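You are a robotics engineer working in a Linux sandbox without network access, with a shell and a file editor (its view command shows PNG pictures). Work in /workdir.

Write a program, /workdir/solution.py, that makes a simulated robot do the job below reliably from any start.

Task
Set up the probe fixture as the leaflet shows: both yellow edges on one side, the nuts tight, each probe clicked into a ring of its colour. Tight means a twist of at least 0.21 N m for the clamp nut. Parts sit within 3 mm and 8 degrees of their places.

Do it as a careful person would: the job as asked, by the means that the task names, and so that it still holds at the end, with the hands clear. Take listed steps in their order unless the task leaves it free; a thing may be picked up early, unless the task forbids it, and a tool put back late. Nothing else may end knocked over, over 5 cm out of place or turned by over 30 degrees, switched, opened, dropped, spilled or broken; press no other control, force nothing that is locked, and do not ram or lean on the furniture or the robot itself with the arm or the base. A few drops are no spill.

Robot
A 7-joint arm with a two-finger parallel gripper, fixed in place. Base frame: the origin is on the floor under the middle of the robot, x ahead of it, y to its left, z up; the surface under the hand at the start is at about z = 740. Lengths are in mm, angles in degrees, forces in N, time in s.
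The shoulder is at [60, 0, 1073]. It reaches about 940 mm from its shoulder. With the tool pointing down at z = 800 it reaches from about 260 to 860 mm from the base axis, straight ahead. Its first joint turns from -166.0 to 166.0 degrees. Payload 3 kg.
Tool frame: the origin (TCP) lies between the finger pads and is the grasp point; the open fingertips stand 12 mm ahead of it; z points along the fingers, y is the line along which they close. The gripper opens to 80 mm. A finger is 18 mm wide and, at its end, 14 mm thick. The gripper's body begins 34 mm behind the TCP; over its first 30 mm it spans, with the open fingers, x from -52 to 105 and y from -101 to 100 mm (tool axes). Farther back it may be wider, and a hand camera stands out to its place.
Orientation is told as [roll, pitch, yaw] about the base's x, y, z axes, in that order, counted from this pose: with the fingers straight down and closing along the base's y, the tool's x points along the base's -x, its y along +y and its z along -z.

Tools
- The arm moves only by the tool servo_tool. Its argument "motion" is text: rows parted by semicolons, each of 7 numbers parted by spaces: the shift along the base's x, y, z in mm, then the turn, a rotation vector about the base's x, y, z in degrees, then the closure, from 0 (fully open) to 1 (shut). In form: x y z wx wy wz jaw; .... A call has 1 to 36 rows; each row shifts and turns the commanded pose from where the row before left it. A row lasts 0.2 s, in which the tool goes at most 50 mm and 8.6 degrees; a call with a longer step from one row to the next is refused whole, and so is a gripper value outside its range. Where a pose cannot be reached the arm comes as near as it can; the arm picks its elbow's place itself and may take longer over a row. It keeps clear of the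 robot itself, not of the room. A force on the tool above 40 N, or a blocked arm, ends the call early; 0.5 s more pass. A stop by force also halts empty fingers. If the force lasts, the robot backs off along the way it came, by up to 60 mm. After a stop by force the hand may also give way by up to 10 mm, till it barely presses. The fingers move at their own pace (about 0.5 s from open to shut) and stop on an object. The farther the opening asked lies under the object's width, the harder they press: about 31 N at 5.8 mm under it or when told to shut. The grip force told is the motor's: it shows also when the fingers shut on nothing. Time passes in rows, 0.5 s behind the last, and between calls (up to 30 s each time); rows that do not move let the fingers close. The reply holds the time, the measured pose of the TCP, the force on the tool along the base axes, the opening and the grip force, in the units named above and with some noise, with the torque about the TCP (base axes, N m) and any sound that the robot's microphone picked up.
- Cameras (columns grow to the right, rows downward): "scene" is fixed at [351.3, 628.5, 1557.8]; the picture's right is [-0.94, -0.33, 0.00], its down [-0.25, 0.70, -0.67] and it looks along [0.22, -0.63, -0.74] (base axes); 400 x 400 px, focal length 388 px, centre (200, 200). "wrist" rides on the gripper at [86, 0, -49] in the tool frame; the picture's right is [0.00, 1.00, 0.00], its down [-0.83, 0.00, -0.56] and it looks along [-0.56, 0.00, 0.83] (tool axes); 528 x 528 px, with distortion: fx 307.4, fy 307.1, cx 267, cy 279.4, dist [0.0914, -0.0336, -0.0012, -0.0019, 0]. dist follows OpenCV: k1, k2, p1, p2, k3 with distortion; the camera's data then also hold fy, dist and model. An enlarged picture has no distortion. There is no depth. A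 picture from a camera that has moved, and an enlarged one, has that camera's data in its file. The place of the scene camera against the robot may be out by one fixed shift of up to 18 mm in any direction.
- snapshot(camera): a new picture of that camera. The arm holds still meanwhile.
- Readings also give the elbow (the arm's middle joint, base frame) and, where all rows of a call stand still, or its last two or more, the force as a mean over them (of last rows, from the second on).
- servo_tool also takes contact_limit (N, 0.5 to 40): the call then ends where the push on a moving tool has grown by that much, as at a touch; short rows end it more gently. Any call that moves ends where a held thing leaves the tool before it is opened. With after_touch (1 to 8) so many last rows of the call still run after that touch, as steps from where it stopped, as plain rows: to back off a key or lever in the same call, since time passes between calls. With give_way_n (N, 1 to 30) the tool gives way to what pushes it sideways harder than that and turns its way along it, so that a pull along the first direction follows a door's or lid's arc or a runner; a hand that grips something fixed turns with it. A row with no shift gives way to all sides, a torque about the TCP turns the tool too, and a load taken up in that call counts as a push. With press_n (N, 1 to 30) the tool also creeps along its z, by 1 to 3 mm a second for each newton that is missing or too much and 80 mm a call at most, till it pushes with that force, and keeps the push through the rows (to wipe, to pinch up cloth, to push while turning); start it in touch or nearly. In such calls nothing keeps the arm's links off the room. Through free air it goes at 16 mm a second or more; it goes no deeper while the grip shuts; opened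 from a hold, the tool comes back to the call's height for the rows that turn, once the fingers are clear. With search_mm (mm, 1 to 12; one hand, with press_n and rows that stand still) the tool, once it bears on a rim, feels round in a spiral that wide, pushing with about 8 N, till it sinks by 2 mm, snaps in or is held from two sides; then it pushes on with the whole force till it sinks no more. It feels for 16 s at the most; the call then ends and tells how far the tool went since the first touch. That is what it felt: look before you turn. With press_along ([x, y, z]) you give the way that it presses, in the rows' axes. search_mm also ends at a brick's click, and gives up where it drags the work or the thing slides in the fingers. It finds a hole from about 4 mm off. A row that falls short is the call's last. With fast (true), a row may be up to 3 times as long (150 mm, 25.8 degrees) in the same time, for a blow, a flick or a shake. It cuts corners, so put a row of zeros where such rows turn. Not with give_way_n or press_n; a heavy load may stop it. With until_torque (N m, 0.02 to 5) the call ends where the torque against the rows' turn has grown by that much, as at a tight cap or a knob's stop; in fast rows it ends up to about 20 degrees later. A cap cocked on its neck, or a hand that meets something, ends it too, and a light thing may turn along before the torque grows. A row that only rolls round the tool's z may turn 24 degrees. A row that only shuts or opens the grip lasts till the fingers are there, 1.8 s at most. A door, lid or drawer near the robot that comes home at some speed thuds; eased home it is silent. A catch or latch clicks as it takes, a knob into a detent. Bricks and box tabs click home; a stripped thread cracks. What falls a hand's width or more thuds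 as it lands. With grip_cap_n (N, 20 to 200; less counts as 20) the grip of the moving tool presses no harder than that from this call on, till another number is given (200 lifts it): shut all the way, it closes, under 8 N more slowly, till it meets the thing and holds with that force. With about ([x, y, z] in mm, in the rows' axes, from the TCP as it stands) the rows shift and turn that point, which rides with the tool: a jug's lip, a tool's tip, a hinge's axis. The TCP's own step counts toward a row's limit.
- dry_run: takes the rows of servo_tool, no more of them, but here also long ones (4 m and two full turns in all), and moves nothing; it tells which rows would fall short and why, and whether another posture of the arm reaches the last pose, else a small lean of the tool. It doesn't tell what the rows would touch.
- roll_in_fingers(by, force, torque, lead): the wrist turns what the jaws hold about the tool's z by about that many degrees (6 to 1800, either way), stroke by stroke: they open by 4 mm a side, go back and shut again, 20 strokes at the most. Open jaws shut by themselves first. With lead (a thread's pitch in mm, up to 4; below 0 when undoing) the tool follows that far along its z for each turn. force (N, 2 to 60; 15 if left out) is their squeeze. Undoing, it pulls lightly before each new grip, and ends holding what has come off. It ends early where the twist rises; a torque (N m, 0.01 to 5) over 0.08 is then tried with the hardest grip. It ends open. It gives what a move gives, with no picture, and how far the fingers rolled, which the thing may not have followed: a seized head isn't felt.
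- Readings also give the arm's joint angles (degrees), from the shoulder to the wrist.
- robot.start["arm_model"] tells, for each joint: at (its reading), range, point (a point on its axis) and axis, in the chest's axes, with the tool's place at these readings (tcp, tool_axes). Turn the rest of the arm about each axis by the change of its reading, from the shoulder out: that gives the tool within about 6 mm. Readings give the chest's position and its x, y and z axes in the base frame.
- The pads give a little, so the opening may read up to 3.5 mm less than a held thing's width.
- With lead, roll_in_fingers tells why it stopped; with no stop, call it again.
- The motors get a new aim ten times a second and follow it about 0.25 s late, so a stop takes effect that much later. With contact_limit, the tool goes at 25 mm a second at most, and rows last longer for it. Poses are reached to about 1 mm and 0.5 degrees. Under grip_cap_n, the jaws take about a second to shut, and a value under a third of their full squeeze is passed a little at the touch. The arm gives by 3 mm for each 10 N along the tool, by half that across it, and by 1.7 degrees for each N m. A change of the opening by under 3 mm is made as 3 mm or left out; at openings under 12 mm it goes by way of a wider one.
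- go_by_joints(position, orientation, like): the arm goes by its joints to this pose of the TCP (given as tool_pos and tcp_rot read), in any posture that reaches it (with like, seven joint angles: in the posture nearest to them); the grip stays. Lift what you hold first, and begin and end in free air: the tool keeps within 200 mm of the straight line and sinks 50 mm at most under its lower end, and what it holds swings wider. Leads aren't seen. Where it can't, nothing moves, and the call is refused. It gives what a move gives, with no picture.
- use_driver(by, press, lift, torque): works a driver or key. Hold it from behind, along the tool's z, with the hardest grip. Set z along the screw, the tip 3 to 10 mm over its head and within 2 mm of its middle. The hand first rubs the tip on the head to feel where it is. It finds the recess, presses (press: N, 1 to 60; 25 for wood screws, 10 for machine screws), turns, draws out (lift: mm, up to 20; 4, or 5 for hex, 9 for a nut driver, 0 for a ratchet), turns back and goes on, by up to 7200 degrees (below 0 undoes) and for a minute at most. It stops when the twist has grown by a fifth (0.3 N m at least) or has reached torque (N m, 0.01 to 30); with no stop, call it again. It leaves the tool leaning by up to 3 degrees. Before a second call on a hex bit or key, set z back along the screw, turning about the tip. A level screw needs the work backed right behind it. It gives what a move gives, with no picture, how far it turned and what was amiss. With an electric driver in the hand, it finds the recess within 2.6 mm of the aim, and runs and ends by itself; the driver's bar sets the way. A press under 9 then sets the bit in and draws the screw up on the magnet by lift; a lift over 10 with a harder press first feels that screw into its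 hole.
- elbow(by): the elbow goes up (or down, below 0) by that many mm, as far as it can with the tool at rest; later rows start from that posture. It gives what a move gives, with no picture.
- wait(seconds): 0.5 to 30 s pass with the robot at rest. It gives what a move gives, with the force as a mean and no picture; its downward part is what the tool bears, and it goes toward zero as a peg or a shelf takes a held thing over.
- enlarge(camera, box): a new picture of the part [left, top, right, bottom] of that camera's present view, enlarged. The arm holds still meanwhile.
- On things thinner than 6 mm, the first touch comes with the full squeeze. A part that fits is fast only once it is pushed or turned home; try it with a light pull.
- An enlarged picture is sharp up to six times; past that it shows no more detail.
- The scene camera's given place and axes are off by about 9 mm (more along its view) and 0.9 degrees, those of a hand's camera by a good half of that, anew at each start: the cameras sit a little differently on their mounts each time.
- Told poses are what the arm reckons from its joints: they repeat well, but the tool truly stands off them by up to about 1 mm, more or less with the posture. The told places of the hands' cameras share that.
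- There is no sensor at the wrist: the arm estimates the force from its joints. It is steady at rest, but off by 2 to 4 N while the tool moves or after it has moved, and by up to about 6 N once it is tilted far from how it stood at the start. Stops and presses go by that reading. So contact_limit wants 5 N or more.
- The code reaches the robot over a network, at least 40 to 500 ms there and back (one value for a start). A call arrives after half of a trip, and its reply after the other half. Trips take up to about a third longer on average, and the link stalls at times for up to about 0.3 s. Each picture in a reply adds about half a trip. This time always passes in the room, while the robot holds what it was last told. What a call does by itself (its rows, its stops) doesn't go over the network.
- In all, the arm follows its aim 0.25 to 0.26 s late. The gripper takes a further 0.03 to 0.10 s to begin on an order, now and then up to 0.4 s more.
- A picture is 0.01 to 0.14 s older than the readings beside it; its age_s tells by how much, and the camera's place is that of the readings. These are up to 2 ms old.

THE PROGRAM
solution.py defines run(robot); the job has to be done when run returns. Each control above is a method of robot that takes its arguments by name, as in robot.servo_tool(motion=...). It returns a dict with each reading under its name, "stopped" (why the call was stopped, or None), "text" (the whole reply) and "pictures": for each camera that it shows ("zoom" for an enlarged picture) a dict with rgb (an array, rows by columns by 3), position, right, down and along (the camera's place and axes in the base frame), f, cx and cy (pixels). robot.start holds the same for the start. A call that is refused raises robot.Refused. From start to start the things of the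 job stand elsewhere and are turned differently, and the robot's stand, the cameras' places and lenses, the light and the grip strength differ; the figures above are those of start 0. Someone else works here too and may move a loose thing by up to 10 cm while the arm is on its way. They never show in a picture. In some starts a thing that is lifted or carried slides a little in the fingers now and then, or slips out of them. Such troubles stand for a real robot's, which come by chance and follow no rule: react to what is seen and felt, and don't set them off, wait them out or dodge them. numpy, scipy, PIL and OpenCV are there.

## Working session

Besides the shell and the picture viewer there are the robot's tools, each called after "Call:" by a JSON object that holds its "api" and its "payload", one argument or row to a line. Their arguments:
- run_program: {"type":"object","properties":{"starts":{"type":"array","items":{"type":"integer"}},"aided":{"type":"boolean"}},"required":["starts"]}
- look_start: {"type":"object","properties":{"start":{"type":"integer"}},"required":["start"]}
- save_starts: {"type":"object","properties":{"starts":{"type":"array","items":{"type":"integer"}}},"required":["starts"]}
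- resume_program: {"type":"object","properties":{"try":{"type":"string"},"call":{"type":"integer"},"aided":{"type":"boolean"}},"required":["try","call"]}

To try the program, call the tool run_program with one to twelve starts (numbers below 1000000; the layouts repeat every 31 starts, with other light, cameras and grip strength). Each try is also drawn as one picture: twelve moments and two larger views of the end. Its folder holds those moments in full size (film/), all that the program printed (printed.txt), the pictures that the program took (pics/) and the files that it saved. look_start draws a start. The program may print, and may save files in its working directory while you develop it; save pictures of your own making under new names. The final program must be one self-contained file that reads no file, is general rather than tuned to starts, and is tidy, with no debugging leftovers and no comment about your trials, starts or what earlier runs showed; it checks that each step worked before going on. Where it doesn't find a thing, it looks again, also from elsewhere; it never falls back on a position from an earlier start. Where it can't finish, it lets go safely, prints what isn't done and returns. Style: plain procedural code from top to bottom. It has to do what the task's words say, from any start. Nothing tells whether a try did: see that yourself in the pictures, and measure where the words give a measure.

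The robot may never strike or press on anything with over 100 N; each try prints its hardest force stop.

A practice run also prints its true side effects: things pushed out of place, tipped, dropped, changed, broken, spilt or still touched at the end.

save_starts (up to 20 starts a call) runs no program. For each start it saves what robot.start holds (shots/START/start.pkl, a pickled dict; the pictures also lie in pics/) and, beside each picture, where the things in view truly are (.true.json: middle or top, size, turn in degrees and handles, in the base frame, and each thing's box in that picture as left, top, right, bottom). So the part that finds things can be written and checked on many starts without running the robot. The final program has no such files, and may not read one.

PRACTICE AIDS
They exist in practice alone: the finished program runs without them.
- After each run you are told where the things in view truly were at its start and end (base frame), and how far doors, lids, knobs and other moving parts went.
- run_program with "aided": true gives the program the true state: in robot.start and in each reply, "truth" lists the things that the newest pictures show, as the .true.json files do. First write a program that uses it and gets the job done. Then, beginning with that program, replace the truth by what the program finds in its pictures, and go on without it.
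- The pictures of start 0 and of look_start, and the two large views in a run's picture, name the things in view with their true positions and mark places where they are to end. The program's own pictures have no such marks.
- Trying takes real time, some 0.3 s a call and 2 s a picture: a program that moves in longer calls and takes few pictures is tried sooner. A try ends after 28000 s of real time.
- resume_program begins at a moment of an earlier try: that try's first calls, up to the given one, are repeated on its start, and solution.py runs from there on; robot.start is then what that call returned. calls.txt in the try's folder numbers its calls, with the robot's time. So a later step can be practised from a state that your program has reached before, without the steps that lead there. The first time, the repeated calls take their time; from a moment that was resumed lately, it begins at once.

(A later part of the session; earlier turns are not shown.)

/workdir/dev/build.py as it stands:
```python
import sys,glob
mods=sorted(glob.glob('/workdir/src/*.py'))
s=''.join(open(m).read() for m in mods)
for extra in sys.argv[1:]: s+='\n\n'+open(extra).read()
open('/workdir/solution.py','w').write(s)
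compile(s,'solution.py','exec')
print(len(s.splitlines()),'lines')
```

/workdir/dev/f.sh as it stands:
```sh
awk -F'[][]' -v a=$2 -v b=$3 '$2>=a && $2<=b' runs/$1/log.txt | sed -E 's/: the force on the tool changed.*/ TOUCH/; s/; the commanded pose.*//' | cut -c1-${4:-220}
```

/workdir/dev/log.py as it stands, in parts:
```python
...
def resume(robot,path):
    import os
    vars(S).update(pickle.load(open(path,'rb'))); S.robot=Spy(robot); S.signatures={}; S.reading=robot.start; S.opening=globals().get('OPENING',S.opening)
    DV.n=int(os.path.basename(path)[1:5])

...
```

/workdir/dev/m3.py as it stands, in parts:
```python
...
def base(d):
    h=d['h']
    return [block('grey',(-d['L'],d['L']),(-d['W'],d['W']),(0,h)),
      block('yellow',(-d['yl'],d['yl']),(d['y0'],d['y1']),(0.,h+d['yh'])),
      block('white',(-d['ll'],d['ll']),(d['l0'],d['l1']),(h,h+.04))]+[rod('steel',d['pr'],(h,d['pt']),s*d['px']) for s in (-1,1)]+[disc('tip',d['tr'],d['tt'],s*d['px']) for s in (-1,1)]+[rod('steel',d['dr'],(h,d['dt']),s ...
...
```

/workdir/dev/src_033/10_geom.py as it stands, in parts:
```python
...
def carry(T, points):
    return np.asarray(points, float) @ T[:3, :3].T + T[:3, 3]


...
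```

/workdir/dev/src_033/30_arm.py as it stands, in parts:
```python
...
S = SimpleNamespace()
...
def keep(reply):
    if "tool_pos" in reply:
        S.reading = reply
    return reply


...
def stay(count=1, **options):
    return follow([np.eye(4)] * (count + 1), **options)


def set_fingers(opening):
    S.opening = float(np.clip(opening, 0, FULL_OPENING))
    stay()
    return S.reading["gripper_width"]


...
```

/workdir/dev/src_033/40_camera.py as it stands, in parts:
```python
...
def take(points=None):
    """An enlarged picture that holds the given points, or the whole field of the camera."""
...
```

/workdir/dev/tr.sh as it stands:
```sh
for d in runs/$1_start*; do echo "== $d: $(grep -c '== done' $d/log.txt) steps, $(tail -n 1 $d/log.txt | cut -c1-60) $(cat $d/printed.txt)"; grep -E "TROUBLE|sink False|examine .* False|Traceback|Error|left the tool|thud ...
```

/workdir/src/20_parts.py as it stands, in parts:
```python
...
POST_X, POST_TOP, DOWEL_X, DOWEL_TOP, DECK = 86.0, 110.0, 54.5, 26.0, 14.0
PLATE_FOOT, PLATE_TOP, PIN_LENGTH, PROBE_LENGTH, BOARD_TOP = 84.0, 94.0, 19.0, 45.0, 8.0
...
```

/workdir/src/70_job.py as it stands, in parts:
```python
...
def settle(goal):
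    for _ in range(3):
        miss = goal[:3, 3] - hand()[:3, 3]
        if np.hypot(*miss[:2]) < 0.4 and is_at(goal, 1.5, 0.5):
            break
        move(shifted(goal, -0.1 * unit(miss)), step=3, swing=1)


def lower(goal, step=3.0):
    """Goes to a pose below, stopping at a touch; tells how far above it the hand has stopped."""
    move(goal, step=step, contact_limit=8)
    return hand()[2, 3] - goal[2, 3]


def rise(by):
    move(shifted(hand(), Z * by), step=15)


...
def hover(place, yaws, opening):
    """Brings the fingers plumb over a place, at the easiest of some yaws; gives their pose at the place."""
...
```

Call:
{"api": "run_program", "payload": {
  "starts": [28,6,25,29,8,27],
  "aided": true
}}

```text
start 28: the program ran to its end; ended at 1951 s after 847 calls; force stops 0; side effects: none; picture: runs/034_start28/film.png
truly, at the start (base frame, mm): nest jaw middle [499.0, 314.0, 755.0], turned 97.0 degrees; spacer tube middle [605.0, 399.0, 748.0], turned -8.0 degrees; nest jaw middle [503.0, 211.0, 756.0], turned -118.0 degrees; spacer tube middle [685.0, 120.0, 783.0], turned 20.0 degrees; master unit middle [615.0, 163.0, 777.0], turned -2.0 degrees; probe plate middle [755.0, 235.0, 765.0], turned -90.0 degrees; clamp nut middle [681.0, -243.0, 753.0], turned 1.0 degrees; clamp nut middle [772.0, -513.0, 752.0], turned -111.0 degrees; brown probe middle [602.0, -416.0, 754.0], turned 87.0 degrees; black probe middle [422.0, -217.0, 746.0], turned 70.0 degrees; grey probe middle [553.0, -385.0, 754.0], turned 56.0 degrees; brown probe middle [622.0, -343.0, 754.0], turned -62.0 degrees; black probe middle [685.0, -341.0, 754.0], turned 10.0 degrees; grey probe middle [660.0, -409.0, 754.0], turned -1.0 degrees; red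 probe middle [457.0, -481.0, 746.0], turned -179.0 degrees; blue probe middle [675.0, -474.0, 754.0], turned 4.0 degrees
truly, at the end (base frame, mm): nest jaw middle [620.0, -123.0, 764.0], turned -90.0 degrees; spacer tube middle [620.0, -161.0, 789.0], turned -83.0 degrees; nest jaw middle [620.0, -28.0, 764.0], turned 90.0 degrees; spacer tube middle [621.0, 11.0, 789.0], turned 5.0 degrees; master unit middle [620.0, -75.0, 783.0], turned -90.0 degrees; probe plate middle [621.0, -74.0, 829.0], turned -90.0 degrees; clamp nut middle [620.0, 11.0, 842.0], turned 106.0 degrees; clamp nut middle [620.0, -161.0, 842.0], turned 120.0 degrees; brown probe middle [603.0, -41.0, 837.0], turned -113.0 degrees; black probe middle [621.0, -41.0, 837.0], turned -149.0 degrees; grey probe middle [639.0, -41.0, 837.0], turned 2.0 degrees; brown probe middle [602.0, -107.0, 837.0], turned -150.0 degrees; black probe middle [620.0, -107.0, 837.0], turned -135.0 degrees; grey probe middle [638.0, -107.0, 837.0], turned -30.0 degrees; red probe middle [607.0, -74.0, 837.0], turned -18.0 degrees; blue probe middle [635.0, -74.0, 837.0], turned 15.0 degrees

start 6: the program ran to its end; ended at 1555 s after 724 calls; force stops 0; side effects: none; picture: runs/034_start6/film.png
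truly, at the start (base frame, mm): nest jaw middle [568.0, 290.0, 758.0], turned -60.0 degrees; spacer tube middle [665.0, 320.0, 783.0], turned 90.0 degrees; nest jaw middle [511.0, 200.0, 756.0], turned 176.0 degrees; spacer tube middle [672.0, 234.0, 783.0], turned 126.0 degrees; master unit middle [670.0, 130.0, 777.0], turned -104.0 degrees; probe plate middle [755.0, 235.0, 765.0], turned -90.0 degrees; clamp nut middle [800.0, -243.0, 748.0], turned 92.0 degrees; clamp nut middle [689.0, -325.0, 756.0], turned 64.0 degrees; brown probe middle [565.0, -406.0, 754.0], turned 102.0 degrees; black probe middle [621.0, -316.0, 754.0], turned 17.0 degrees; grey probe middle [602.0, -425.0, 754.0], turned 127.0 degrees; brown probe middle [617.0, -353.0, 754.0], turned 119.0 degrees; black probe middle [695.0, -461.0, 754.0], turned 48.0 degrees; grey probe middle [676.0, -419.0, 754.0], turned 5.0 degrees; red probe middle [609.0, -475.0, 754.0], turned 55.0 degrees; blue probe middle [555.0, -477.0, 754.0], turned 78.0 degrees
truly, at the end (base frame, mm): nest jaw middle [619.0, -122.0, 764.0], turned -90.0 degrees; spacer tube middle [619.0, -160.0, 789.0], turned 173.0 degrees; nest jaw middle [620.0, -27.0, 764.0], turned 90.0 degrees; spacer tube middle [620.0, 11.0, 789.0], turned -68.0 degrees; master unit middle [620.0, -75.0, 783.0], turned -90.0 degrees; probe plate middle [620.0, -75.0, 829.0], turned -90.0 degrees; clamp nut middle [619.0, -161.0, 842.0], turned 164.0 degrees; clamp nut middle [620.0, 11.0, 842.0], turned -169.0 degrees; brown probe middle [602.0, -42.0, 837.0], turned -165.0 degrees; black probe middle [620.0, -42.0, 837.0], turned -148.0 degrees; grey probe middle [638.0, -42.0, 837.0], turned 0.0 degrees; brown probe middle [602.0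, -108.0, 837.0], turned -150.0 degrees; black probe middle [620.0, -108.0, 837.0], turned -165.0 degrees; grey probe middle [638.0, -108.0, 837.0], turned -30.0 degrees; red probe middle [606.0, -75.0, 837.0], turned -13.0 degrees; blue probe middle [634.0, -75.0, 837.0], turned -15.0 degrees

start 25: the program ran to its end; ended at 1610 s after 781 calls; force stops 0; side effects: none; picture: runs/034_start25/film.png
truly, at the start (base frame, mm): nest jaw middle [480.0, 316.0, 750.0], turned 161.0 degrees; spacer tube middle [701.0, 335.0, 783.0], turned 27.0 degrees; nest jaw middle [589.0, 360.0, 758.0], turned -86.0 degrees; spacer tube middle [633.0, 319.0, 783.0], turned -95.0 degrees; master unit middle [664.0, 235.0, 777.0], turned 96.0 degrees; probe plate middle [763.0, 351.0, 765.0], turned -89.0 degrees; clamp nut middle [559.0, -393.0, 756.0], turned 112.0 degrees; clamp nut middle [797.0, -297.0, 756.0], turned -113.0 degrees; brown probe middle [612.0, -276.0, 754.0], turned 7.0 degrees; black probe middle [487.0, -117.0, 746.0], turned -140.0 degrees; grey probe middle [634.0, -369.0, 771.0], turned 90.0 degrees; brown probe middle [551.0, -348.0, 754.0], turned -24.0 degrees; black probe middle [606.0, -430.0, 746.0], turned -122.0 degrees; grey probe middle [636.0, -334.0, 754.0], turned -32.0 degrees; red probe middle [596.0, -342.0, 754.0], turned 65.0 degrees; blue probe middle [651.0, -280.0, 754.0], turned 5.0 degrees
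truly, at the end (base frame, mm): nest jaw middle [620.0, -22.0, 764.0], turned -90.0 degrees; spacer tube middle [619.0, 111.0, 789.0], turned -24.0 degrees; nest jaw middle [620.0, 73.0, 764.0], turned 90.0 degrees; spacer tube middle [620.0, -61.0, 789.0], turned 171.0 degrees; master unit middle [620.0, 25.0, 783.0], turned 90.0 degrees; probe plate middle [619.0, 25.0, 829.0], turned -90.0 degrees; clamp nut middle [620.0, 111.0, 842.0], turned 179.0 degrees; clamp nut middle [619.0, -61.0, 842.0], turned -121.0 degrees; brown probe middle [601.0, -8.0, 837.0], turned -120.0 degrees; black probe middle [619.0, -8.0, 837.0], turned 180.0 degrees; grey probe middle [637.0, 58.0, 837.0], turned 165.0 degrees; brown probe middle [601.0, 58.0, 837.0], turned -149.0 degrees; black probe middle [619.0, 58.0, 837.0], turned 90.0 degrees; grey probe middle [637.0, -8.0, 837.0], turned -44.0 degrees; red probe middle [605.0, 25.0, 837.0], turned 10.0 degrees; blue probe middle [633.0, 25.0, 837.0], turned 15.0 degrees

start 29: the program ran to its end; ended at 1920 s after 750 calls; force stops 0; side effects: none; picture: runs/034_start29/film.png
truly, at the start (base frame, mm): nest jaw middle [141.0, 766.0, 758.0], turned -50.0 degrees; spacer tube middle [252.0, 755.0, 783.0], turned 128.0 degrees; nest jaw middle [104.0, 640.0, 750.0], turned 71.0 degrees; spacer tube middle [297.0, 767.0, 783.0], turned -47.0 degrees; master unit middle [329.0, 703.0, 777.0], turned 138.0 degrees; probe plate middle [321.0, 827.0, 765.0], turned -47.0 degrees; clamp nut middle [779.0, 349.0, 756.0], turned -159.0 degrees; clamp nut middle [714.0, 463.0, 756.0], turned -24.0 degrees; brown probe middle [684.0, 339.0, 754.0], turned 133.0 degrees; black probe middle [482.0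, 341.0, 754.0], turned -179.0 degrees; grey probe middle [619.0, 151.0, 746.0], turned 70.0 degrees; brown probe middle [638.0, 255.0, 754.0], turned -174.0 degrees; black probe middle [833.0, 367.0, 754.0], turned 96.0 degrees; grey probe middle [576.0, 307.0, 771.0], turned 135.0 degrees; red probe middle [728.0, 292.0, 754.0], turned 33.0 degrees; blue probe middle [683.0, 274.0, 754.0], turned -176.0 degrees
truly, at the end (base frame, mm): nest jaw middle [387.0, 560.0, 764.0], turned 135.0 degrees; spacer tube middle [360.0, 587.0, 789.0], turned 141.0 degrees; nest jaw middle [455.0, 493.0, 764.0], turned -45.0 degrees; spacer tube middle [481.0, 466.0, 789.0], turned -121.0 degrees; master unit middle [421.0, 526.0, 783.0], turned 135.0 degrees; probe plate middle [421.0, 526.0, 829.0], turned -45.0 degrees; clamp nut middle [360.0, 587.0, 842.0], turned -93.0 degrees; clamp nut middle [481.0, 465.0, 842.0], turned 72.0 degrees; brown probe middle [384.0, 536.0, 837.0], turned -105.0 degrees; black probe middle [444.0, 503.0, 837.0], turned -75.0 degrees; grey probe middle [457.0, 516.0, 837.0], turned 0.0 degrees; brown probe middle [431.0, 490.0, 837.0], turned -74.0 degrees; black probe middle [397.0, 549.0, 837.0], turned -75.0 degrees; grey probe middle [410.0, 562.0, 837.0], turned 120.0 degrees; red probe middle [411.0, 516.0, 837.0], turned -149.0 degrees; blue probe middle [430.0, 536.0, 837.0], turned -166.0 degrees

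start 8: the program ran to its end; ended at 1661 s after 757 calls; force stops 0; side effects: none; picture: runs/034_start8/film.png
truly, at the start (base frame, mm): nest jaw middle [491.0, 258.0, 750.0], turned -172.0 degrees; spacer tube middle [523.0, 395.0, 783.0], turned -135.0 degrees; nest jaw middle [591.0, 318.0, 758.0], turned -1.0 degrees; spacer tube middle [671.0, 329.0, 783.0], turned -134.0 degrees; master unit middle [624.0, 175.0, 777.0], turned 100.0 degrees; probe plate middle [755.0, 285.0, 765.0], turned -90.0 degrees; clamp nut middle [790.0, -322.0, 756.0], turned 128.0 degrees; clamp nut middle [675.0, -250.0, 756.0], turned 54.0 degrees; brown probe middle [582.0, -290.0, 754.0], turned 11.0 degrees; black probe middle [497.0, -219.0, 746.0], turned -135.0 degrees; grey probe middle [611.0, -311.0, 754.0], turned 77.0 degrees; brown probe middle [549.0, -378.0, 754.0], turned -8.0 degrees; black probe middle [676.0, -355.0, 754.0], turned -11.0 degrees; grey probe middle [553.0, -413.0, 754.0], turned -43.0 degrees; red probe middle [660.0, -405.0, 754.0], turned 77.0 degrees; blue probe middle [666.0, -292.0, 754.0], turned 45.0 degrees
truly, at the end (base frame, mm): nest jaw middle [620.0, -73.0, 764.0], turned -90.0 degrees; spacer tube middle [620.0, -110.0, 789.0], turned 113.0 degrees; nest jaw middle [619.0, 23.0, 764.0], turned 90.0 degrees; spacer tube middle [619.0, 61.0, 789.0], turned -179.0 degrees; master unit middle [620.0, -25.0, 783.0], turned -90.0 degrees; probe plate middle [619.0, -24.0, 829.0], turned -90.0 degrees; clamp nut middle [619.0, 61.0, 842.0], turned -133.0 degrees; clamp nut middle [619.0, -111.0, 842.0], turned 60.0 degrees; brown probe middle [601.0, 9.0, 837.0], turned -121.0 degrees; black probe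 middle [619.0, 9.0, 837.0], turned 2.0 degrees; grey probe middle [637.0, 9.0, 837.0], turned 0.0 degrees; brown probe middle [601.0, -57.0, 837.0], turned 17.0 degrees; black probe middle [619.0, -57.0, 837.0], turned -136.0 degrees; grey probe middle [637.0, -57.0, 837.0], turned -15.0 degrees; red probe middle [605.0, -24.0, 837.0], turned 14.0 degrees; blue probe middle [633.0, -24.0, 837.0], turned 15.0 degrees

start 27: the program ran to its end; ended at 1514 s after 687 calls; force stops 0; side effects: none; picture: runs/034_start27/film.png
truly, at the start (base frame, mm): nest jaw middle [125.0, 644.0, 754.0], turned 159.0 degrees; spacer tube middle [319.0, 738.0, 783.0], turned 165.0 degrees; nest jaw middle [197.0, 595.0, 755.0], turned -137.0 degrees; spacer tube middle [175.0, 739.0, 783.0], turned -177.0 degrees; master unit middle [348.0, 656.0, 777.0], turned -173.0 degrees; probe plate middle [368.0, 770.0, 765.0], turned -47.0 degrees; clamp nut middle [791.0, 363.0, 756.0], turned 4.0 degrees; clamp nut middle [675.0, 370.0, 756.0], turned -86.0 degrees; brown probe middle [765.0, 163.0, 754.0], turned 153.0 degrees; black probe middle [591.0, 209.0, 746.0], turned 141.0 degrees; grey probe middle [708.0, 192.0, 754.0], turned 155.0 degrees; brown probe middle [748.0, 251.0, 754.0], turned 79.0 degrees; black probe middle [715.0, 80.0, 746.0], turned -152.0 degrees; grey probe middle [773.0, 219.0, 754.0], turned 80.0 degrees; red probe middle [715.0, 136.0, 754.0], turned 59.0 degrees; blue probe middle [749.0, 189.0, 754.0], turned 22.0 degrees
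truly, at the end (base frame, mm): nest jaw middle [458.0, 490.0, 764.0], turned 135.0 degrees; spacer tube middle [430.0, 517.0, 789.0], turned 180.0 degrees; nest jaw middle [526.0, 422.0, 764.0], turned -45.0 degrees; spacer tube middle [552.0, 395.0, 789.0], turned 95.0 degrees; master unit middle [492.0, 456.0, 783.0], turned -45.0 degrees; probe plate middle [492.0, 456.0, 829.0], turned -45.0 degrees; clamp nut middle [431.0, 517.0, 842.0], turned 55.0 degrees; clamp nut middle [552.0, 395.0, 842.0], turned 162.0 degrees; brown probe middle [456.0, 467.0, 837.0], turned -91.0 degrees; black probe middle [515.0, 432.0, 837.0], turned -75.0 degrees; grey probe middle [481.0, 492.0, 837.0], turned 0.0 degrees; brown probe middle [502.0, 420.0, 837.0], turned -99.0 degrees; black probe middle [469.0, 479.0, 837.0], turned -89.0 degrees; grey probe middle [528.0, 445.0, 837.0], turned -15.0 degrees; red probe middle [482.0, 446.0, 837.0], turned -149.0 degrees; blue probe middle [502.0, 466.0, 837.0], turned 75.0 degrees
```

```bash
cd /workdir; bash dev/tr.sh 034; ls runs/034_start6 | grep -vE "^(o[0-9]|v[0-9]|s[0-9])"; du -sh runs; df -h /workdir | tail -1
```

```text
== runs/034_start25: 17 steps, [781] memory 561 
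[120]    servo_tool {} z 938.9 F [0.7, 1.1, 0.7] w 0.0 heard: thud | stopped in row 8: the held thing left the tool
[120] TROUBLE in travel the arm did not get to its pose
[179]    servo_tool {} z 940.4 F [1.5, 1.3, 2.3] w 0.0 heard: thud | stopped in row 9: the held thing left the tool
[179] TROUBLE in travel the arm did not get to its pose
[191] examine tube None False 0.82 [-47.6 -37.8  22.9]
[200] examine tube None False 0.51 [-31.6 -40.2  25.8]
[206] examine tube None False 0.36 [-102.3  -48.9   22.5]
[212] examine tube None False 0.33 [ 72.6 -57.9  21.4]
== runs/034_start27: 17 steps, [687] memory 561 
[154]  sink False left 94.8 off [ 0.06 -0.24]
[202] TROUBLE in pick the nut is no longer where it was
[212] examine nut None False 0.81 [275.  148.6   9. ]
== runs/034_start28: 17 steps, [847] memory 561 
[151] examine tube None False 0.56 [94.3 55.3 16.7]
[212] TROUBLE in fetch the hand cannot get at the nut
[346] TROUBLE in fetch the hand cannot get at the nut
[370] TROUBLE in fetch the hand cannot get at the nut
== runs/034_start29: 17 steps, [750] memory 561 
[156]    servo_tool {} z 940.1 F [0.9, 3.1, -2.8] w 0.0 heard: thud | stopped in row 13: the held thing left the tool
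[156] TROUBLE in travel the arm did not get to its pose
[649]    servo_tool {} z 839.7 F [-0.2, 2.6, -0.2] w 0.0 heard: thud | stopped in row 14: the held thing left the tool
[649] TROUBLE in travel the arm did not get to its pose
== runs/034_start6: 17 steps, [724] memory 561 
[70] TROUBLE in pick the jaw is no longer where it was
[80] examine jaw None False 0.81 [-359.2  -47.7    7.8]
== runs/034_start8: 17 steps, [757] memory 560 
[371]    servo_tool {} z 859.9 F [-0.3, 1.6, 0.5] w 0.0 heard: thud | stopped in row 28: the held thing left the tool
[371] TROUBLE in travel the arm did not get to its pose
[608]    servo_tool {} z 859.0 F [-0.1, 0.2, 1.0] w 0.0 heard: thud | stopped in row 21: the held thing left the tool
[608] TROUBLE in travel the arm did not get to its pose
calls.txt
end.pkl
film
film.png
log.txt
pics
printed.txt
solution.py
11G	runs
/dev/vda        252G   12G   70G  15% /
```

```bash
cd /workdir && grep -h "roll_in_fingers" runs/034_start{6,25,28}/log.txt | cut -c1-420 | head -14; echo; grep -h "roll_in_fingers" runs/03[1-4]_start*/log.txt | grep -E "stopped" | sed -E 's/.* w [0-9.]+ //; s/[0-9]+(\.[0-9]+)?/N/g' | sort | uniq -c
```

```text
[251]    roll_in_fingers {'by': 900, 'force': 15, 'torque': 0.35, 'lead': 1.25} z 850.1 F [-0.4, -1.5, -0.3] w 42.2 mean force: [-0.22, -1.52, 0.03] | fingers rolled: 900.0 | strokes: 6
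[255]    roll_in_fingers {'by': 900, 'force': 15, 'torque': 0.35, 'lead': 1.25} z 848.7 F [-1.4, -1.4, 0.2] w 42.2 mean force: [-1.35, -1.32, 0.22] | fingers rolled: 900.0 | strokes: 6
[257]    roll_in_fingers {'by': 900, 'force': 15, 'torque': 0.35, 'lead': 1.25} z 852.2 F [0.3, -1.4, 0.0] w 42.5 mean force: [0.32, -1.42, 0.0] | fingers rolled: 484.0 | strokes: 5 | stopped: the twist at the wrist rose to the torque asked for
[295]    roll_in_fingers {'by': 900, 'force': 15, 'torque': 0.35, 'lead': 1.25} z 848.5 F [0.5, -1.7, 0.8] w 43.2 mean force: [0.55, -1.71, 0.87] | fingers rolled: 900.0 | strokes: 6
[299]    roll_in_fingers {'by': 900, 'force': 15, 'torque': 0.35, 'lead': 1.25} z 849.5 F [-0.8, -0.4, 0.2] w 41.8 mean force: [-0.81, -0.34, 0.24] | fingers rolled: 900.0 | strokes: 6
[303]    roll_in_fingers {'by': 900, 'force': 15, 'torque': 0.35, 'lead': 1.25} z 851.3 F [1.1, -0.9, 1.2] w 39.8 mean force: [1.06, -0.91, 1.19] | fingers rolled: 397.0 | strokes: 4 | stopped: the twist at the wrist rose to the torque asked for
[315]    roll_in_fingers {'by': 900, 'force': 15, 'torque': 0.35, 'lead': 1.25} z 850.0 F [1.2, 0.9, 1.4] w 42.7 mean force: [1.11, 0.92, 1.17] | fingers rolled: 900.0 | strokes: 6
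[319]    roll_in_fingers {'by': 900, 'force': 15, 'torque': 0.35, 'lead': 1.25} z 848.9 F [1.3, 0.9, 1.4] w 40.6 mean force: [1.28, 0.85, 1.42] | fingers rolled: 900.0 | strokes: 6
[323]    roll_in_fingers {'by': 900, 'force': 15, 'torque': 0.35, 'lead': 1.25} z 851.6 F [0.5, 0.1, 0.8] w 40.0 mean force: [0.36, 0.3, 0.99] | fingers rolled: 385.0 | strokes: 4 | stopped: the twist at the wrist rose to the torque asked for
[382]    roll_in_fingers {'by': 900, 'force': 15, 'torque': 0.35, 'lead': 1.25} z 849.0 F [1.4, 0.8, 1.7] w 42.5 mean force: [1.39, 0.76, 1.75] | fingers rolled: 900.0 | strokes: 6
[384]    roll_in_fingers {'by': 900, 'force': 15, 'torque': 0.35, 'lead': 1.25} z 850.0 F [1.1, 0.6, 0.8] w 42.7 mean force: [0.92, 0.64, 0.92] | fingers rolled: 900.0 | strokes: 6
[386]    roll_in_fingers {'by': 900, 'force': 15, 'torque': 0.35, 'lead': 1.25} z 850.5 F [1.0, 1.3, 0.7] w 40.3 mean force: [0.95, 1.35, 0.8] | fingers rolled: 405.0 | strokes: 4 | stopped: the twist at the wrist rose to the torque asked for
[289]    roll_in_fingers {'by': 900, 'force': 15, 'torque': 0.35, 'lead': 1.25} z 847.9 F [0.1, -2.0, -1.0] w 43.5 mean force: [0.17, -1.96, -1.36] | fingers rolled: 900.0 | strokes: 6
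[293]    roll_in_fingers {'by': 900, 'force': 15, 'torque': 0.35, 'lead': 1.25} z 848.5 F [0.8, -2.0, -0.8] w 42.7 mean force: [0.65, -1.92, -0.8] | fingers rolled: 900.0 | strokes: 6

      5 mean force: [-N, -N, -N] | fingers rolled: N | strokes: N | stopped: the twist at the wrist rose to the torque asked for
      8 mean force: [-N, -N, N] | fingers rolled: N | strokes: N | stopped: the twist at the wrist rose to the torque asked for
      3 mean force: [-N, N, -N] | fingers rolled: N | strokes: N | stopped: the twist at the wrist rose to the torque asked for
      9 mean force: [-N, N, N] | fingers rolled: N | strokes: N | stopped: the twist at the wrist rose to the torque asked for
      7 mean force: [N, -N, -N] | fingers rolled: N | strokes: N | stopped: the twist at the wrist rose to the torque asked for
      5 mean force: [N, -N, N] | fingers rolled: N | strokes: N | stopped: the twist at the wrist rose to the torque asked for
      4 mean force: [N, N, -N] | fingers rolled: N | strokes: N | stopped: the twist at the wrist rose to the torque asked for
     10 mean force: [N, N, N] | fingers rolled: N | strokes: N | stopped: the twist at the wrist rose to the torque asked for
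```

```bash
cd /workdir && ls runs/034_start6/s0*.pkl | tail -2; tail -3 runs/034_start6/calls.txt | cut -c1-150; cat > dev/r7.py <<'E'
def run(robot):
    import glob
    resume(robot, sorted(glob.glob('/workdir/runs/034_start6/s0*.pkl'))[-1]); S.failed_poses=[]
    take()
    for side,limit in ((-1,0.24),(1,0.5)):
        place=carry(S.base.pose,(side*POST_X,0,PLATE_TOP+18.5))
        at=hover(place,range(0,360,30),42); lower(at); settle(at); set_fingers(0); stay(3)
        t0=S.reading['ft_torque'][2]; y0=S.reading['tcp_rot'][2]; print('nut',side,place.round(),'w',S.reading['gripper_width'],'t0',t0)
        for k in range(30):
            keep(S.robot.servo_tool(motion='0 0 0 0 0 -0.25 1;0 0 0 0 0 0 1;0 0 0 0 0 0 1;0 0 0 0 0 0 1'))
            t=S.reading['ft_torque'][2]-t0
            print(f'{0.25*(k+1):.2f}:{S.reading["tcp_rot"][2]-y0:.1f}:{t:.2f}',end=' ')
            if abs(t)>limit: break
        print(); set_fingers(42); rise(50)
E
python dev/build.py dev/log.py dev/r7.py
```

```text
runs/034_start6/s0662.pkl
runs/034_start6/s0723.pkl
722 1553.7 s enlarge
723 1553.9 s enlarge
724 1555.1 s servo_tool
2059 lines
```

Call:
{"api": "resume_program", "payload": {
  "try": "034_start6",
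  "call": 724,
  "aided": true
}}

```text
start 6: the program ran to its end; ended at 1665 s after 81 calls; force stops 0; side effects: none; picture: runs/035_start6/film.png
truly, at the start (base frame, mm): nest jaw middle [568.0, 290.0, 758.0], turned -60.0 degrees; spacer tube middle [665.0, 320.0, 783.0], turned 90.0 degrees; nest jaw middle [511.0, 200.0, 756.0], turned 176.0 degrees; spacer tube middle [672.0, 234.0, 783.0], turned 126.0 degrees; master unit middle [670.0, 130.0, 777.0], turned -104.0 degrees; probe plate middle [755.0, 235.0, 765.0], turned -90.0 degrees; clamp nut middle [800.0, -243.0, 748.0], turned 92.0 degrees; clamp nut middle [689.0, -325.0, 756.0], turned 64.0 degrees; brown probe middle [565.0, -406.0, 754.0], turned 102.0 degrees; black probe middle [621.0, -316.0, 754.0], turned 17.0 degrees; grey probe middle [602.0, -425.0, 754.0], turned 127.0 degrees; brown probe middle [617.0, -353.0, 754.0], turned 119.0 degrees; black probe middle [695.0, -461.0, 754.0], turned 48.0 degrees; grey probe middle [676.0, -419.0, 754.0], turned 5.0 degrees; red probe middle [609.0, -475.0, 754.0], turned 55.0 degrees; blue probe middle [555.0, -477.0, 754.0], turned 78.0 degrees
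truly, at the end (base frame, mm): nest jaw middle [619.0, -122.0, 764.0], turned -90.0 degrees; spacer tube middle [619.0, -160.0, 789.0], turned 173.0 degrees; nest jaw middle [620.0, -27.0, 764.0], turned 90.0 degrees; spacer tube middle [620.0, 11.0, 789.0], turned -69.0 degrees; master unit middle [620.0, -75.0, 783.0], turned -91.0 degrees; probe plate middle [620.0, -75.0, 829.0], turned -90.0 degrees; clamp nut middle [619.0, -161.0, 842.0], turned 160.0 degrees; clamp nut middle [620.0, 11.0, 842.0], turned -171.0 degrees; brown probe middle [602.0, -42.0, 837.0], turned -166.0 degrees; black probe middle [620.0, -42.0, 837.0], turned -149.0 degrees; grey probe middle [638.0, -42.0, 837.0], turned 0.0 degrees; brown probe middle [602.0, -108.0, 837.0], turned -150.0 degrees; black probe middle [620.0, -108.0, 837.0], turned -165.0 degrees; grey probe middle [638.0, -108.0, 837.0], turned -30.0 degrees; red probe middle [606.0, -75.0, 837.0], turned -13.0 degrees; blue probe middle [634.0, -75.0, 837.0], turned -15.0 degrees
nut -1 [622.  11. 853.] w 27.2 t0 0.19
0.25:0.1:0.06 0.50:-0.2:0.09 0.75:-0.5:0.06 1.00:-0.8:0.12 1.25:-1.1:0.11 1.50:-1.1:-0.02 1.75:-1.4:0.08 2.00:-1.7:0.08 2.25:-2.0:0.10 2.50:-2.3:-0.01 2.75:-2.4:0.03 3.00:-2.7:0.12 3.25:-3.0:0.05 3.50:-3.3:0.15 3.75:-3.3:0.01 4.00:-3.6:0.12 4.25:-4.1:-0.02 4.50:-4.2:-0.07 4.75:-4.5:0.10 5.00:-4.8:0.11 5.25:-4.9:-0.08 5.50:-5.2:-0.02 5.75:-5.5:0.07 6.00:-5.6:-0.04 6.25:-5.9:0.07 6.50:-6.2:0.08 6.75:-6.6:0.03 7.00:-6.7:-0.01 7.25:-7.0:-0.06 7.50:-7.4:-0.03 
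nut 1 [ 621. -161.  853.] w 26.2 t0 0.02
0.25:0.0:-0.02 0.50:-0.1:0.02 0.75:-0.6:0.05 1.00:-0.7:0.03 1.25:-0.9:0.17 1.50:-1.1:0.09 1.75:-1.7:0.22 2.00:-1.8:0.16 2.25:-2.0:0.24 2.50:-2.2:0.29 2.75:-2.5:0.24 3.00:-2.7:0.19 3.25:-3.1:0.17 3.50:-3.3:0.15 3.75:-3.5:0.13 4.00:-3.7:0.18 4.25:-3.9:0.12 4.50:-4.2:0.15 4.75:-4.4:0.13 5.00:-4.6:0.27 5.25:-5.3:0.10 5.50:-5.4:0.09 5.75:-5.6:0.08 6.00:-5.7:0.09 6.25:-5.9:0.09 6.50:-6.1:0.09 6.75:-6.3:0.15 7.00:-7.0:0.12 7.25:-7.1:0.03 7.50:-7.3:0.03
```

```bash
cd /workdir && grep -n "torque" dev/*.py dev/src_0*/*.py | cut -c1-220 | head -20; bash dev/f.sh 034_start6 245 258 260; sed -n '245,260p' runs/034_start6/calls.txt; grep -h "roll_in" runs/03[1-4]_start*/log.txt | grep stopped | sed -E 's/.*rolled: ([0-9.]+) \| strokes: ([0-9]+).*/\1:\2/' | sort -n | tr '\n' ' '
```

```text
dev/e1.py:111:        reply = keep(S.robot.roll_in_fingers(by=900, force=15, torque=TWIST, lead=PITCH))
dev/log.py:24:                std=('t:','tool_pos','tcp_rot','contact_force','ft_torque','gripper_width','finger_force','joint angles','elbow','chest','joints allow')
dev/main2.py:4:    def rep(t): L(t,loc(hand()@S.grip),S.reading['contact_force'],S.reading['ft_torque'],S.reading['gripper_width'],S.reading['finger_force'])
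dev/r7.py:8:        t0=S.reading['ft_torque'][2]; y0=S.reading['tcp_rot'][2]; print('nut',side,place.round(),'w',S.reading['gripper_width'],'t0',t0)
dev/r7.py:11:            t=S.reading['ft_torque'][2]-t0
dev/src_021/70_job.py:195:        reply = keep(S.robot.roll_in_fingers(by=900, force=15, torque=TWIST, lead=PITCH))
dev/src_023/70_job.py:210:        reply = keep(S.robot.roll_in_fingers(by=900, force=15, torque=TWIST, lead=PITCH))
dev/src_024/70_job.py:238:        reply = keep(S.robot.roll_in_fingers(by=900, force=15, torque=TWIST, lead=PITCH))
dev/src_026/70_job.py:258:        reply = keep(S.robot.roll_in_fingers(by=900, force=15, torque=TWIST, lead=PITCH))
dev/src_029/70_job.py:264:        reply = keep(S.robot.roll_in_fingers(by=900, force=15, torque=TWIST, lead=PITCH))
dev/src_033/70_job.py:287:        reply = keep(S.robot.roll_in_fingers(by=900, force=15, torque=TWIST, lead=PITCH))
[249]  settle [-0.26  0.02  0.18] [ 0.1   0.04 -0.02]
[250]    servo_tool {'contact_limit': 8} z 853.2 F [0.4, -1.9, 1.5] w 41.5 
[250]  settle [-0.36  0.12  0.68] [0.1  0.04 0.  ]
[251]    roll_in_fingers {'by': 900, 'force': 15, 'torque': 0.35, 'lead': 1.25} z 850.1 F [-0.4, -1.5, -0.3] w 42.2 mean force: [-0.22, -1.52, 0.03] | fingers rolled: 900.0 | strokes: 6
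[254]  settle [-0.06 -0.28  0.08] [-0.07 -0.06  0.  ]
[255]    roll_in_fingers {'by': 900, 'force': 15, 'torque': 0.35, 'lead': 1.25} z 848.7 F [-1.4, -1.4, 0.2] w 42.2 mean force: [-1.35, -1.32, 0.22] | fingers rolled: 900.0 | strokes: 6
[256]  settle [0.34 0.12 0.18] [0.32 0.05 0.1 ]
[257]    roll_in_fingers {'by': 900, 'force': 15, 'torque': 0.35, 'lead': 1.25} z 852.2 F [0.3, -1.4, 0.0] w 42.5 mean force: [0.32, -1.42, 0.0] | fingers rolled: 484.0 | strokes: 5 | stopped: the twist at the wrist rose to the torque asked for
245 442.1 s servo_tool
246 443.5 s servo_tool
247 443.8 s dry_run
248 450.3 s servo_tool
249 451.1 s servo_tool
250 453.9 s servo_tool
251 513.6 s roll_in_fingers
252 514.5 s servo_tool
253 515.3 s servo_tool
254 516.1 s servo_tool
255 576.3 s roll_in_fingers
256 577.3 s servo_tool
257 623.3 s roll_in_fingers
258 624.5 s servo_tool
259 624.7 s dry_run
260 625.9 s servo_tool
2.0:2 68.0:3 254.0:4 255.0:6 346.0:4 356.0:4 356.0:4 359.0:4 359.0:5 366.0:4 369.0:4 376.0:4 378.0:5 378.0:5 379.0:4 379.0:5 380.0:5 383.0:5 383.0:6 385.0:4 385.0:4 385.0:4 386.0:4 387.0:4 389.0:4 389.0:4 395.0:4 396.0:6 397.0:4 398.0:4 399.0:6 405.0:4 406.0:5 409.0:5 418.0:5 427.0:5 445.0:5 455.0:5 462.0:5 469.0:5 470.0:5 471.0:5 474.0:7 481.0:5 484.0:5 489.0:7 506.0:5 507.0:5 635.0:6 697.0:6 723.0:6 
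```

```bash
cd /workdir && echo "0.06 0.15 0.25 0.5 0.7 1.0" > dev/torques.txt && cat > solution.py <<'E'
def run(robot):
    v=open('/workdir/dev/torques.txt').read().split(); open('/workdir/dev/torques.txt','w').write(' '.join(v[1:]))
    r=robot.roll_in_fingers(by=900, force=15, torque=float(v[0]), lead=1.25)
    print('TORQUE',v[0], r['text'].split('\n')[-4:], r['ft_torque'])
E
```

```text
(no output)
```

Call:
{"api": "resume_program", "payload": {
  "try": "034_start6",
  "call": 256,
  "aided": true
}}

```text
start 6: the program ran to its end; ended at 603 s after 1 calls; force stops 0; side effects: none; picture: runs/036_start6/film.png
truly, at the start (base frame, mm): nest jaw middle [568.0, 290.0, 758.0], turned -60.0 degrees; spacer tube middle [665.0, 320.0, 783.0], turned 90.0 degrees; nest jaw middle [511.0, 200.0, 756.0], turned 176.0 degrees; spacer tube middle [672.0, 234.0, 783.0], turned 126.0 degrees; master unit middle [670.0, 130.0, 777.0], turned -104.0 degrees; probe plate middle [755.0, 235.0, 765.0], turned -90.0 degrees; clamp nut middle [800.0, -243.0, 748.0], turned 92.0 degrees; clamp nut middle [689.0, -325.0, 756.0], turned 64.0 degrees; brown probe middle [565.0, -406.0, 754.0], turned 102.0 degrees; black probe middle [621.0, -316.0, 754.0], turned 17.0 degrees; grey probe middle [602.0, -425.0, 754.0], turned 127.0 degrees; brown probe middle [617.0, -353.0, 754.0], turned 119.0 degrees; black probe middle [695.0, -461.0, 754.0], turned 48.0 degrees; grey probe middle [676.0, -419.0, 754.0], turned 5.0 degrees; red probe middle [609.0, -475.0, 754.0], turned 55.0 degrees; blue probe middle [555.0, -477.0, 754.0], turned 78.0 degrees
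truly, at the end (base frame, mm): nest jaw middle [620.0, -122.0, 764.0], turned -90.0 degrees; spacer tube middle [620.0, -160.0, 789.0], turned 173.0 degrees; nest jaw middle [620.0, -27.0, 764.0], turned 90.0 degrees; spacer tube middle [620.0, 11.0, 789.0], turned -68.0 degrees; master unit middle [620.0, -75.0, 783.0], turned -90.0 degrees; probe plate middle [620.0, -75.0, 829.0], turned -90.0 degrees; clamp nut middle [800.0, -243.0, 748.0], turned 92.0 degrees; clamp nut middle [620.0, 11.0, 843.0], turned 44.0 degrees; brown probe middle [565.0, -406.0, 754.0], turned 102.0 degrees; black probe middle [621.0, -316.0, 754.0], turned 17.0 degrees; grey probe middle [602.0, -425.0, 754.0], turned 127.0 degrees; brown probe middle [617.0, -353.0, 754.0], turned 119.0 degrees; black probe middle [695.0, -461.0, 754.0], turned 48.0 degrees; grey probe middle [676.0, -419.0, 754.0], turned 5.0 degrees; red probe middle [609.0, -475.0, 754.0], turned 55.0 degrees; blue probe middle [555.0, -477.0, 754.0], turned 78.0 degrees
TORQUE 0.06 ['chest axes: [[1.0, 0.0, 0.0], [0.0, 1.0, 0.0], [0.0, 0.0, 1.0]]', 'fingers rolled: 156.0', 'strokes: 3', 'stopped: the twist at the wrist rose to the torque asked for'] [-0.04, 0.18, 0.02]
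```

Call:
{"api": "resume_program", "payload": {
  "try": "034_start6",
  "call": 256,
  "aided": true
}}

```text
start 6: the program ran to its end; ended at 612 s after 1 calls; force stops 0; side effects: none; picture: runs/037_start6/film.png
truly, at the start (base frame, mm): nest jaw middle [568.0, 290.0, 758.0], turned -60.0 degrees; spacer tube middle [665.0, 320.0, 783.0], turned 90.0 degrees; nest jaw middle [511.0, 200.0, 756.0], turned 176.0 degrees; spacer tube middle [672.0, 234.0, 783.0], turned 126.0 degrees; master unit middle [670.0, 130.0, 777.0], turned -104.0 degrees; probe plate middle [755.0, 235.0, 765.0], turned -90.0 degrees; clamp nut middle [800.0, -243.0, 748.0], turned 92.0 degrees; clamp nut middle [689.0, -325.0, 756.0], turned 64.0 degrees; brown probe middle [565.0, -406.0, 754.0], turned 102.0 degrees; black probe middle [621.0, -316.0, 754.0], turned 17.0 degrees; grey probe middle [602.0, -425.0, 754.0], turned 127.0 degrees; brown probe middle [617.0, -353.0, 754.0], turned 119.0 degrees; black probe middle [695.0, -461.0, 754.0], turned 48.0 degrees; grey probe middle [676.0, -419.0, 754.0], turned 5.0 degrees; red probe middle [609.0, -475.0, 754.0], turned 55.0 degrees; blue probe middle [555.0, -477.0, 754.0], turned 78.0 degrees
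truly, at the end (base frame, mm): nest jaw middle [620.0, -122.0, 764.0], turned -90.0 degrees; spacer tube middle [620.0, -160.0, 789.0], turned 173.0 degrees; nest jaw middle [620.0, -27.0, 764.0], turned 90.0 degrees; spacer tube middle [620.0, 11.0, 789.0], turned -68.0 degrees; master unit middle [620.0, -75.0, 783.0], turned -90.0 degrees; probe plate middle [620.0, -75.0, 829.0], turned -90.0 degrees; clamp nut middle [800.0, -243.0, 748.0], turned 92.0 degrees; clamp nut middle [620.0, 11.0, 842.0], turned -163.0 degrees; brown probe middle [565.0, -406.0, 754.0], turned 102.0 degrees; black probe middle [621.0, -316.0, 754.0], turned 17.0 degrees; grey probe middle [602.0, -425.0, 754.0], turned 127.0 degrees; brown probe middle [617.0, -353.0, 754.0], turned 119.0 degrees; black probe middle [695.0, -461.0, 754.0], turned 48.0 degrees; grey probe middle [676.0, -419.0, 754.0], turned 5.0 degrees; red probe middle [609.0, -475.0, 754.0], turned 55.0 degrees; blue probe middle [555.0, -477.0, 754.0], turned 78.0 degrees
TORQUE 0.15 ['chest axes: [[1.0, 0.0, 0.0], [0.0, 1.0, 0.0], [0.0, 0.0, 1.0]]', 'fingers rolled: 356.0', 'strokes: 4', 'stopped: the twist at the wrist rose to the torque asked for'] [0.1, -0.01, 0.06]
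```

Call:
{"api": "resume_program", "payload": {
  "try": "034_start6",
  "call": 256,
  "aided": true
}}

```text
start 6: the program ran to its end; ended at 614 s after 1 calls; force stops 0; side effects: none; picture: runs/038_start6/film.png
truly, at the start (base frame, mm): nest jaw middle [568.0, 290.0, 758.0], turned -60.0 degrees; spacer tube middle [665.0, 320.0, 783.0], turned 90.0 degrees; nest jaw middle [511.0, 200.0, 756.0], turned 176.0 degrees; spacer tube middle [672.0, 234.0, 783.0], turned 126.0 degrees; master unit middle [670.0, 130.0, 777.0], turned -104.0 degrees; probe plate middle [755.0, 235.0, 765.0], turned -90.0 degrees; clamp nut middle [800.0, -243.0, 748.0], turned 92.0 degrees; clamp nut middle [689.0, -325.0, 756.0], turned 64.0 degrees; brown probe middle [565.0, -406.0, 754.0], turned 102.0 degrees; black probe middle [621.0, -316.0, 754.0], turned 17.0 degrees; grey probe middle [602.0, -425.0, 754.0], turned 127.0 degrees; brown probe middle [617.0, -353.0, 754.0], turned 119.0 degrees; black probe middle [695.0, -461.0, 754.0], turned 48.0 degrees; grey probe middle [676.0, -419.0, 754.0], turned 5.0 degrees; red probe middle [609.0, -475.0, 754.0], turned 55.0 degrees; blue probe middle [555.0, -477.0, 754.0], turned 78.0 degrees
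truly, at the end (base frame, mm): nest jaw middle [620.0, -122.0, 764.0], turned -90.0 degrees; spacer tube middle [620.0, -160.0, 789.0], turned 173.0 degrees; nest jaw middle [620.0, -27.0, 764.0], turned 90.0 degrees; spacer tube middle [620.0, 11.0, 789.0], turned -68.0 degrees; master unit middle [620.0, -75.0, 783.0], turned -90.0 degrees; probe plate middle [620.0, -75.0, 829.0], turned -90.0 degrees; clamp nut middle [800.0, -243.0, 748.0], turned 92.0 degrees; clamp nut middle [620.0, 11.0, 842.0], turned -169.0 degrees; brown probe middle [565.0, -406.0, 754.0], turned 102.0 degrees; black probe middle [621.0, -316.0, 754.0], turned 17.0 degrees; grey probe middle [602.0, -425.0, 754.0], turned 127.0 degrees; brown probe middle [617.0, -353.0, 754.0], turned 119.0 degrees; black probe middle [695.0, -461.0, 754.0], turned 48.0 degrees; grey probe middle [676.0, -419.0, 754.0], turned 5.0 degrees; red probe middle [609.0, -475.0, 754.0], turned 55.0 degrees; blue probe middle [555.0, -477.0, 754.0], turned 78.0 degrees
TORQUE 0.25 ['chest axes: [[1.0, 0.0, 0.0], [0.0, 1.0, 0.0], [0.0, 0.0, 1.0]]', 'fingers rolled: 411.0', 'strokes: 4', 'stopped: the twist at the wrist rose to the torque asked for'] [0.03, -0.14, -0.01]
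```

Call:
{"api": "resume_program", "payload": {
  "try": "034_start6",
  "call": 256,
  "aided": true
}}

```text
start 6: the program ran to its end; ended at 642 s after 1 calls; force stops 0; side effects: none; picture: runs/039_start6/film.png
truly, at the start (base frame, mm): nest jaw middle [568.0, 290.0, 758.0], turned -60.0 degrees; spacer tube middle [665.0, 320.0, 783.0], turned 90.0 degrees; nest jaw middle [511.0, 200.0, 756.0], turned 176.0 degrees; spacer tube middle [672.0, 234.0, 783.0], turned 126.0 degrees; master unit middle [670.0, 130.0, 777.0], turned -104.0 degrees; probe plate middle [755.0, 235.0, 765.0], turned -90.0 degrees; clamp nut middle [800.0, -243.0, 748.0], turned 92.0 degrees; clamp nut middle [689.0, -325.0, 756.0], turned 64.0 degrees; brown probe middle [565.0, -406.0, 754.0], turned 102.0 degrees; black probe middle [621.0, -316.0, 754.0], turned 17.0 degrees; grey probe middle [602.0, -425.0, 754.0], turned 127.0 degrees; brown probe middle [617.0, -353.0, 754.0], turned 119.0 degrees; black probe middle [695.0, -461.0, 754.0], turned 48.0 degrees; grey probe middle [676.0, -419.0, 754.0], turned 5.0 degrees; red probe middle [609.0, -475.0, 754.0], turned 55.0 degrees; blue probe middle [555.0, -477.0, 754.0], turned 78.0 degrees
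truly, at the end (base frame, mm): nest jaw middle [620.0, -122.0, 764.0], turned -90.0 degrees; spacer tube middle [620.0, -160.0, 789.0], turned 173.0 degrees; nest jaw middle [620.0, -26.0, 764.0], turned 90.0 degrees; spacer tube middle [620.0, 12.0, 789.0], turned -68.0 degrees; master unit middle [620.0, -74.0, 783.0], turned -90.0 degrees; probe plate middle [620.0, -75.0, 829.0], turned -90.0 degrees; clamp nut middle [800.0, -243.0, 748.0], turned 92.0 degrees; clamp nut middle [620.0, 12.0, 842.0], turned -172.0 degrees; brown probe middle [565.0, -406.0, 754.0], turned 102.0 degrees; black probe middle [621.0, -316.0, 754.0], turned 17.0 degrees; grey probe middle [602.0, -425.0, 754.0], turned 127.0 degrees; brown probe middle [617.0, -353.0, 754.0], turned 119.0 degrees; black probe middle [695.0, -461.0, 754.0], turned 48.0 degrees; grey probe middle [676.0, -419.0, 754.0], turned 5.0 degrees; red probe middle [609.0, -475.0, 754.0], turned 55.0 degrees; blue probe middle [555.0, -477.0, 754.0], turned 78.0 degrees
TORQUE 0.5 ['chest position: [-0.1, -0.1, 1072.9]', 'chest axes: [[1.0, 0.0, 0.0], [0.0, 1.0, 0.0], [0.0, 0.0, 1.0]]', 'fingers rolled: 900.0', 'strokes: 6'] [0.03, 0.06, 0.04]
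```

Call:
{"api": "resume_program", "payload": {
  "try": "034_start6",
  "call": 256,
  "aided": true
}}

```text
start 6: the program ran to its end; ended at 638 s after 1 calls; force stops 0; side effects: none; picture: runs/040_start6/film.png
truly, at the start (base frame, mm): nest jaw middle [568.0, 290.0, 758.0], turned -60.0 degrees; spacer tube middle [665.0, 320.0, 783.0], turned 90.0 degrees; nest jaw middle [511.0, 200.0, 756.0], turned 176.0 degrees; spacer tube middle [672.0, 234.0, 783.0], turned 126.0 degrees; master unit middle [670.0, 130.0, 777.0], turned -104.0 degrees; probe plate middle [755.0, 235.0, 765.0], turned -90.0 degrees; clamp nut middle [800.0, -243.0, 748.0], turned 92.0 degrees; clamp nut middle [689.0, -325.0, 756.0], turned 64.0 degrees; brown probe middle [565.0, -406.0, 754.0], turned 102.0 degrees; black probe middle [621.0, -316.0, 754.0], turned 17.0 degrees; grey probe middle [602.0, -425.0, 754.0], turned 127.0 degrees; brown probe middle [617.0, -353.0, 754.0], turned 119.0 degrees; black probe middle [695.0, -461.0, 754.0], turned 48.0 degrees; grey probe middle [676.0, -419.0, 754.0], turned 5.0 degrees; red probe middle [609.0, -475.0, 754.0], turned 55.0 degrees; blue probe middle [555.0, -477.0, 754.0], turned 78.0 degrees
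truly, at the end (base frame, mm): nest jaw middle [619.0, -121.0, 764.0], turned -90.0 degrees; spacer tube middle [619.0, -159.0, 789.0], turned 174.0 degrees; nest jaw middle [619.0, -25.0, 764.0], turned 90.0 degrees; spacer tube middle [619.0, 13.0, 789.0], turned -68.0 degrees; master unit middle [619.0, -73.0, 783.0], turned -90.0 degrees; probe plate middle [620.0, -74.0, 829.0], turned -90.0 degrees; clamp nut middle [800.0, -243.0, 748.0], turned 92.0 degrees; clamp nut middle [619.0, 13.0, 842.0], turned -171.0 degrees; brown probe middle [565.0, -406.0, 754.0], turned 102.0 degrees; black probe middle [621.0, -316.0, 754.0], turned 17.0 degrees; grey probe middle [602.0, -425.0, 754.0], turned 127.0 degrees; brown probe middle [617.0, -353.0, 754.0], turned 119.0 degrees; black probe middle [695.0, -461.0, 754.0], turned 48.0 degrees; grey probe middle [676.0, -419.0, 754.0], turned 5.0 degrees; red probe middle [609.0, -475.0, 754.0], turned 55.0 degrees; blue probe middle [555.0, -477.0, 754.0], turned 78.0 degrees
TORQUE 0.7 ['chest position: [-0.1, -0.1, 1072.9]', 'chest axes: [[1.0, 0.0, 0.0], [0.0, 1.0, 0.0], [0.0, 0.0, 1.0]]', 'fingers rolled: 900.0', 'strokes: 6'] [-0.02, -0.1, 0.07]
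```

```bash
cd /workdir && cat > solution.py <<'E'
import numpy as np
def run(robot):
    def series(jaw,step,n):
        out=[]
        r=robot.servo_tool(motion=f'0 0 0 0 0 0 {jaw}'); r=robot.servo_tool(motion=';'.join([f'0 0 0 0 0 0 {jaw}']*5)); y=r['tcp_rot'][2]
        for k in range(n):
            r=robot.servo_tool(motion=';'.join([f'0 0 0 0 0 {-step/2} {jaw}']*2))
            out.append((r['ft_torque'][2], (r['tcp_rot'][2]-y+180)%360-180+step*(k+1)))
        o=np.array(out)[2:]
        rest=[robot.servo_tool(motion=f'0 0 0 0 0 0 {jaw}')['ft_torque'][2] for _ in range(10)]
        print('jaw',jaw,'step',step,'torque',o[:,0].mean().round(3),'+-',o[:,0].std().round(3),'lag',o[:,1].mean().round(2),'rest',np.round(rest,2),'grip',r['finger_force'],r['gripper_width'])
        robot.servo_tool(motion='0 0 0 0 0 0 0.47')
        robot.servo_tool(motion=';'.join([f'0 0 0 0 0 {step} 0.47']*n))
    print(robot.start['joint angles'], robot.start['tool_pos'])
    series(0.47,3,16); series(1,3,16); series(0.47,3,16)
E
```

```text
(no output)
```

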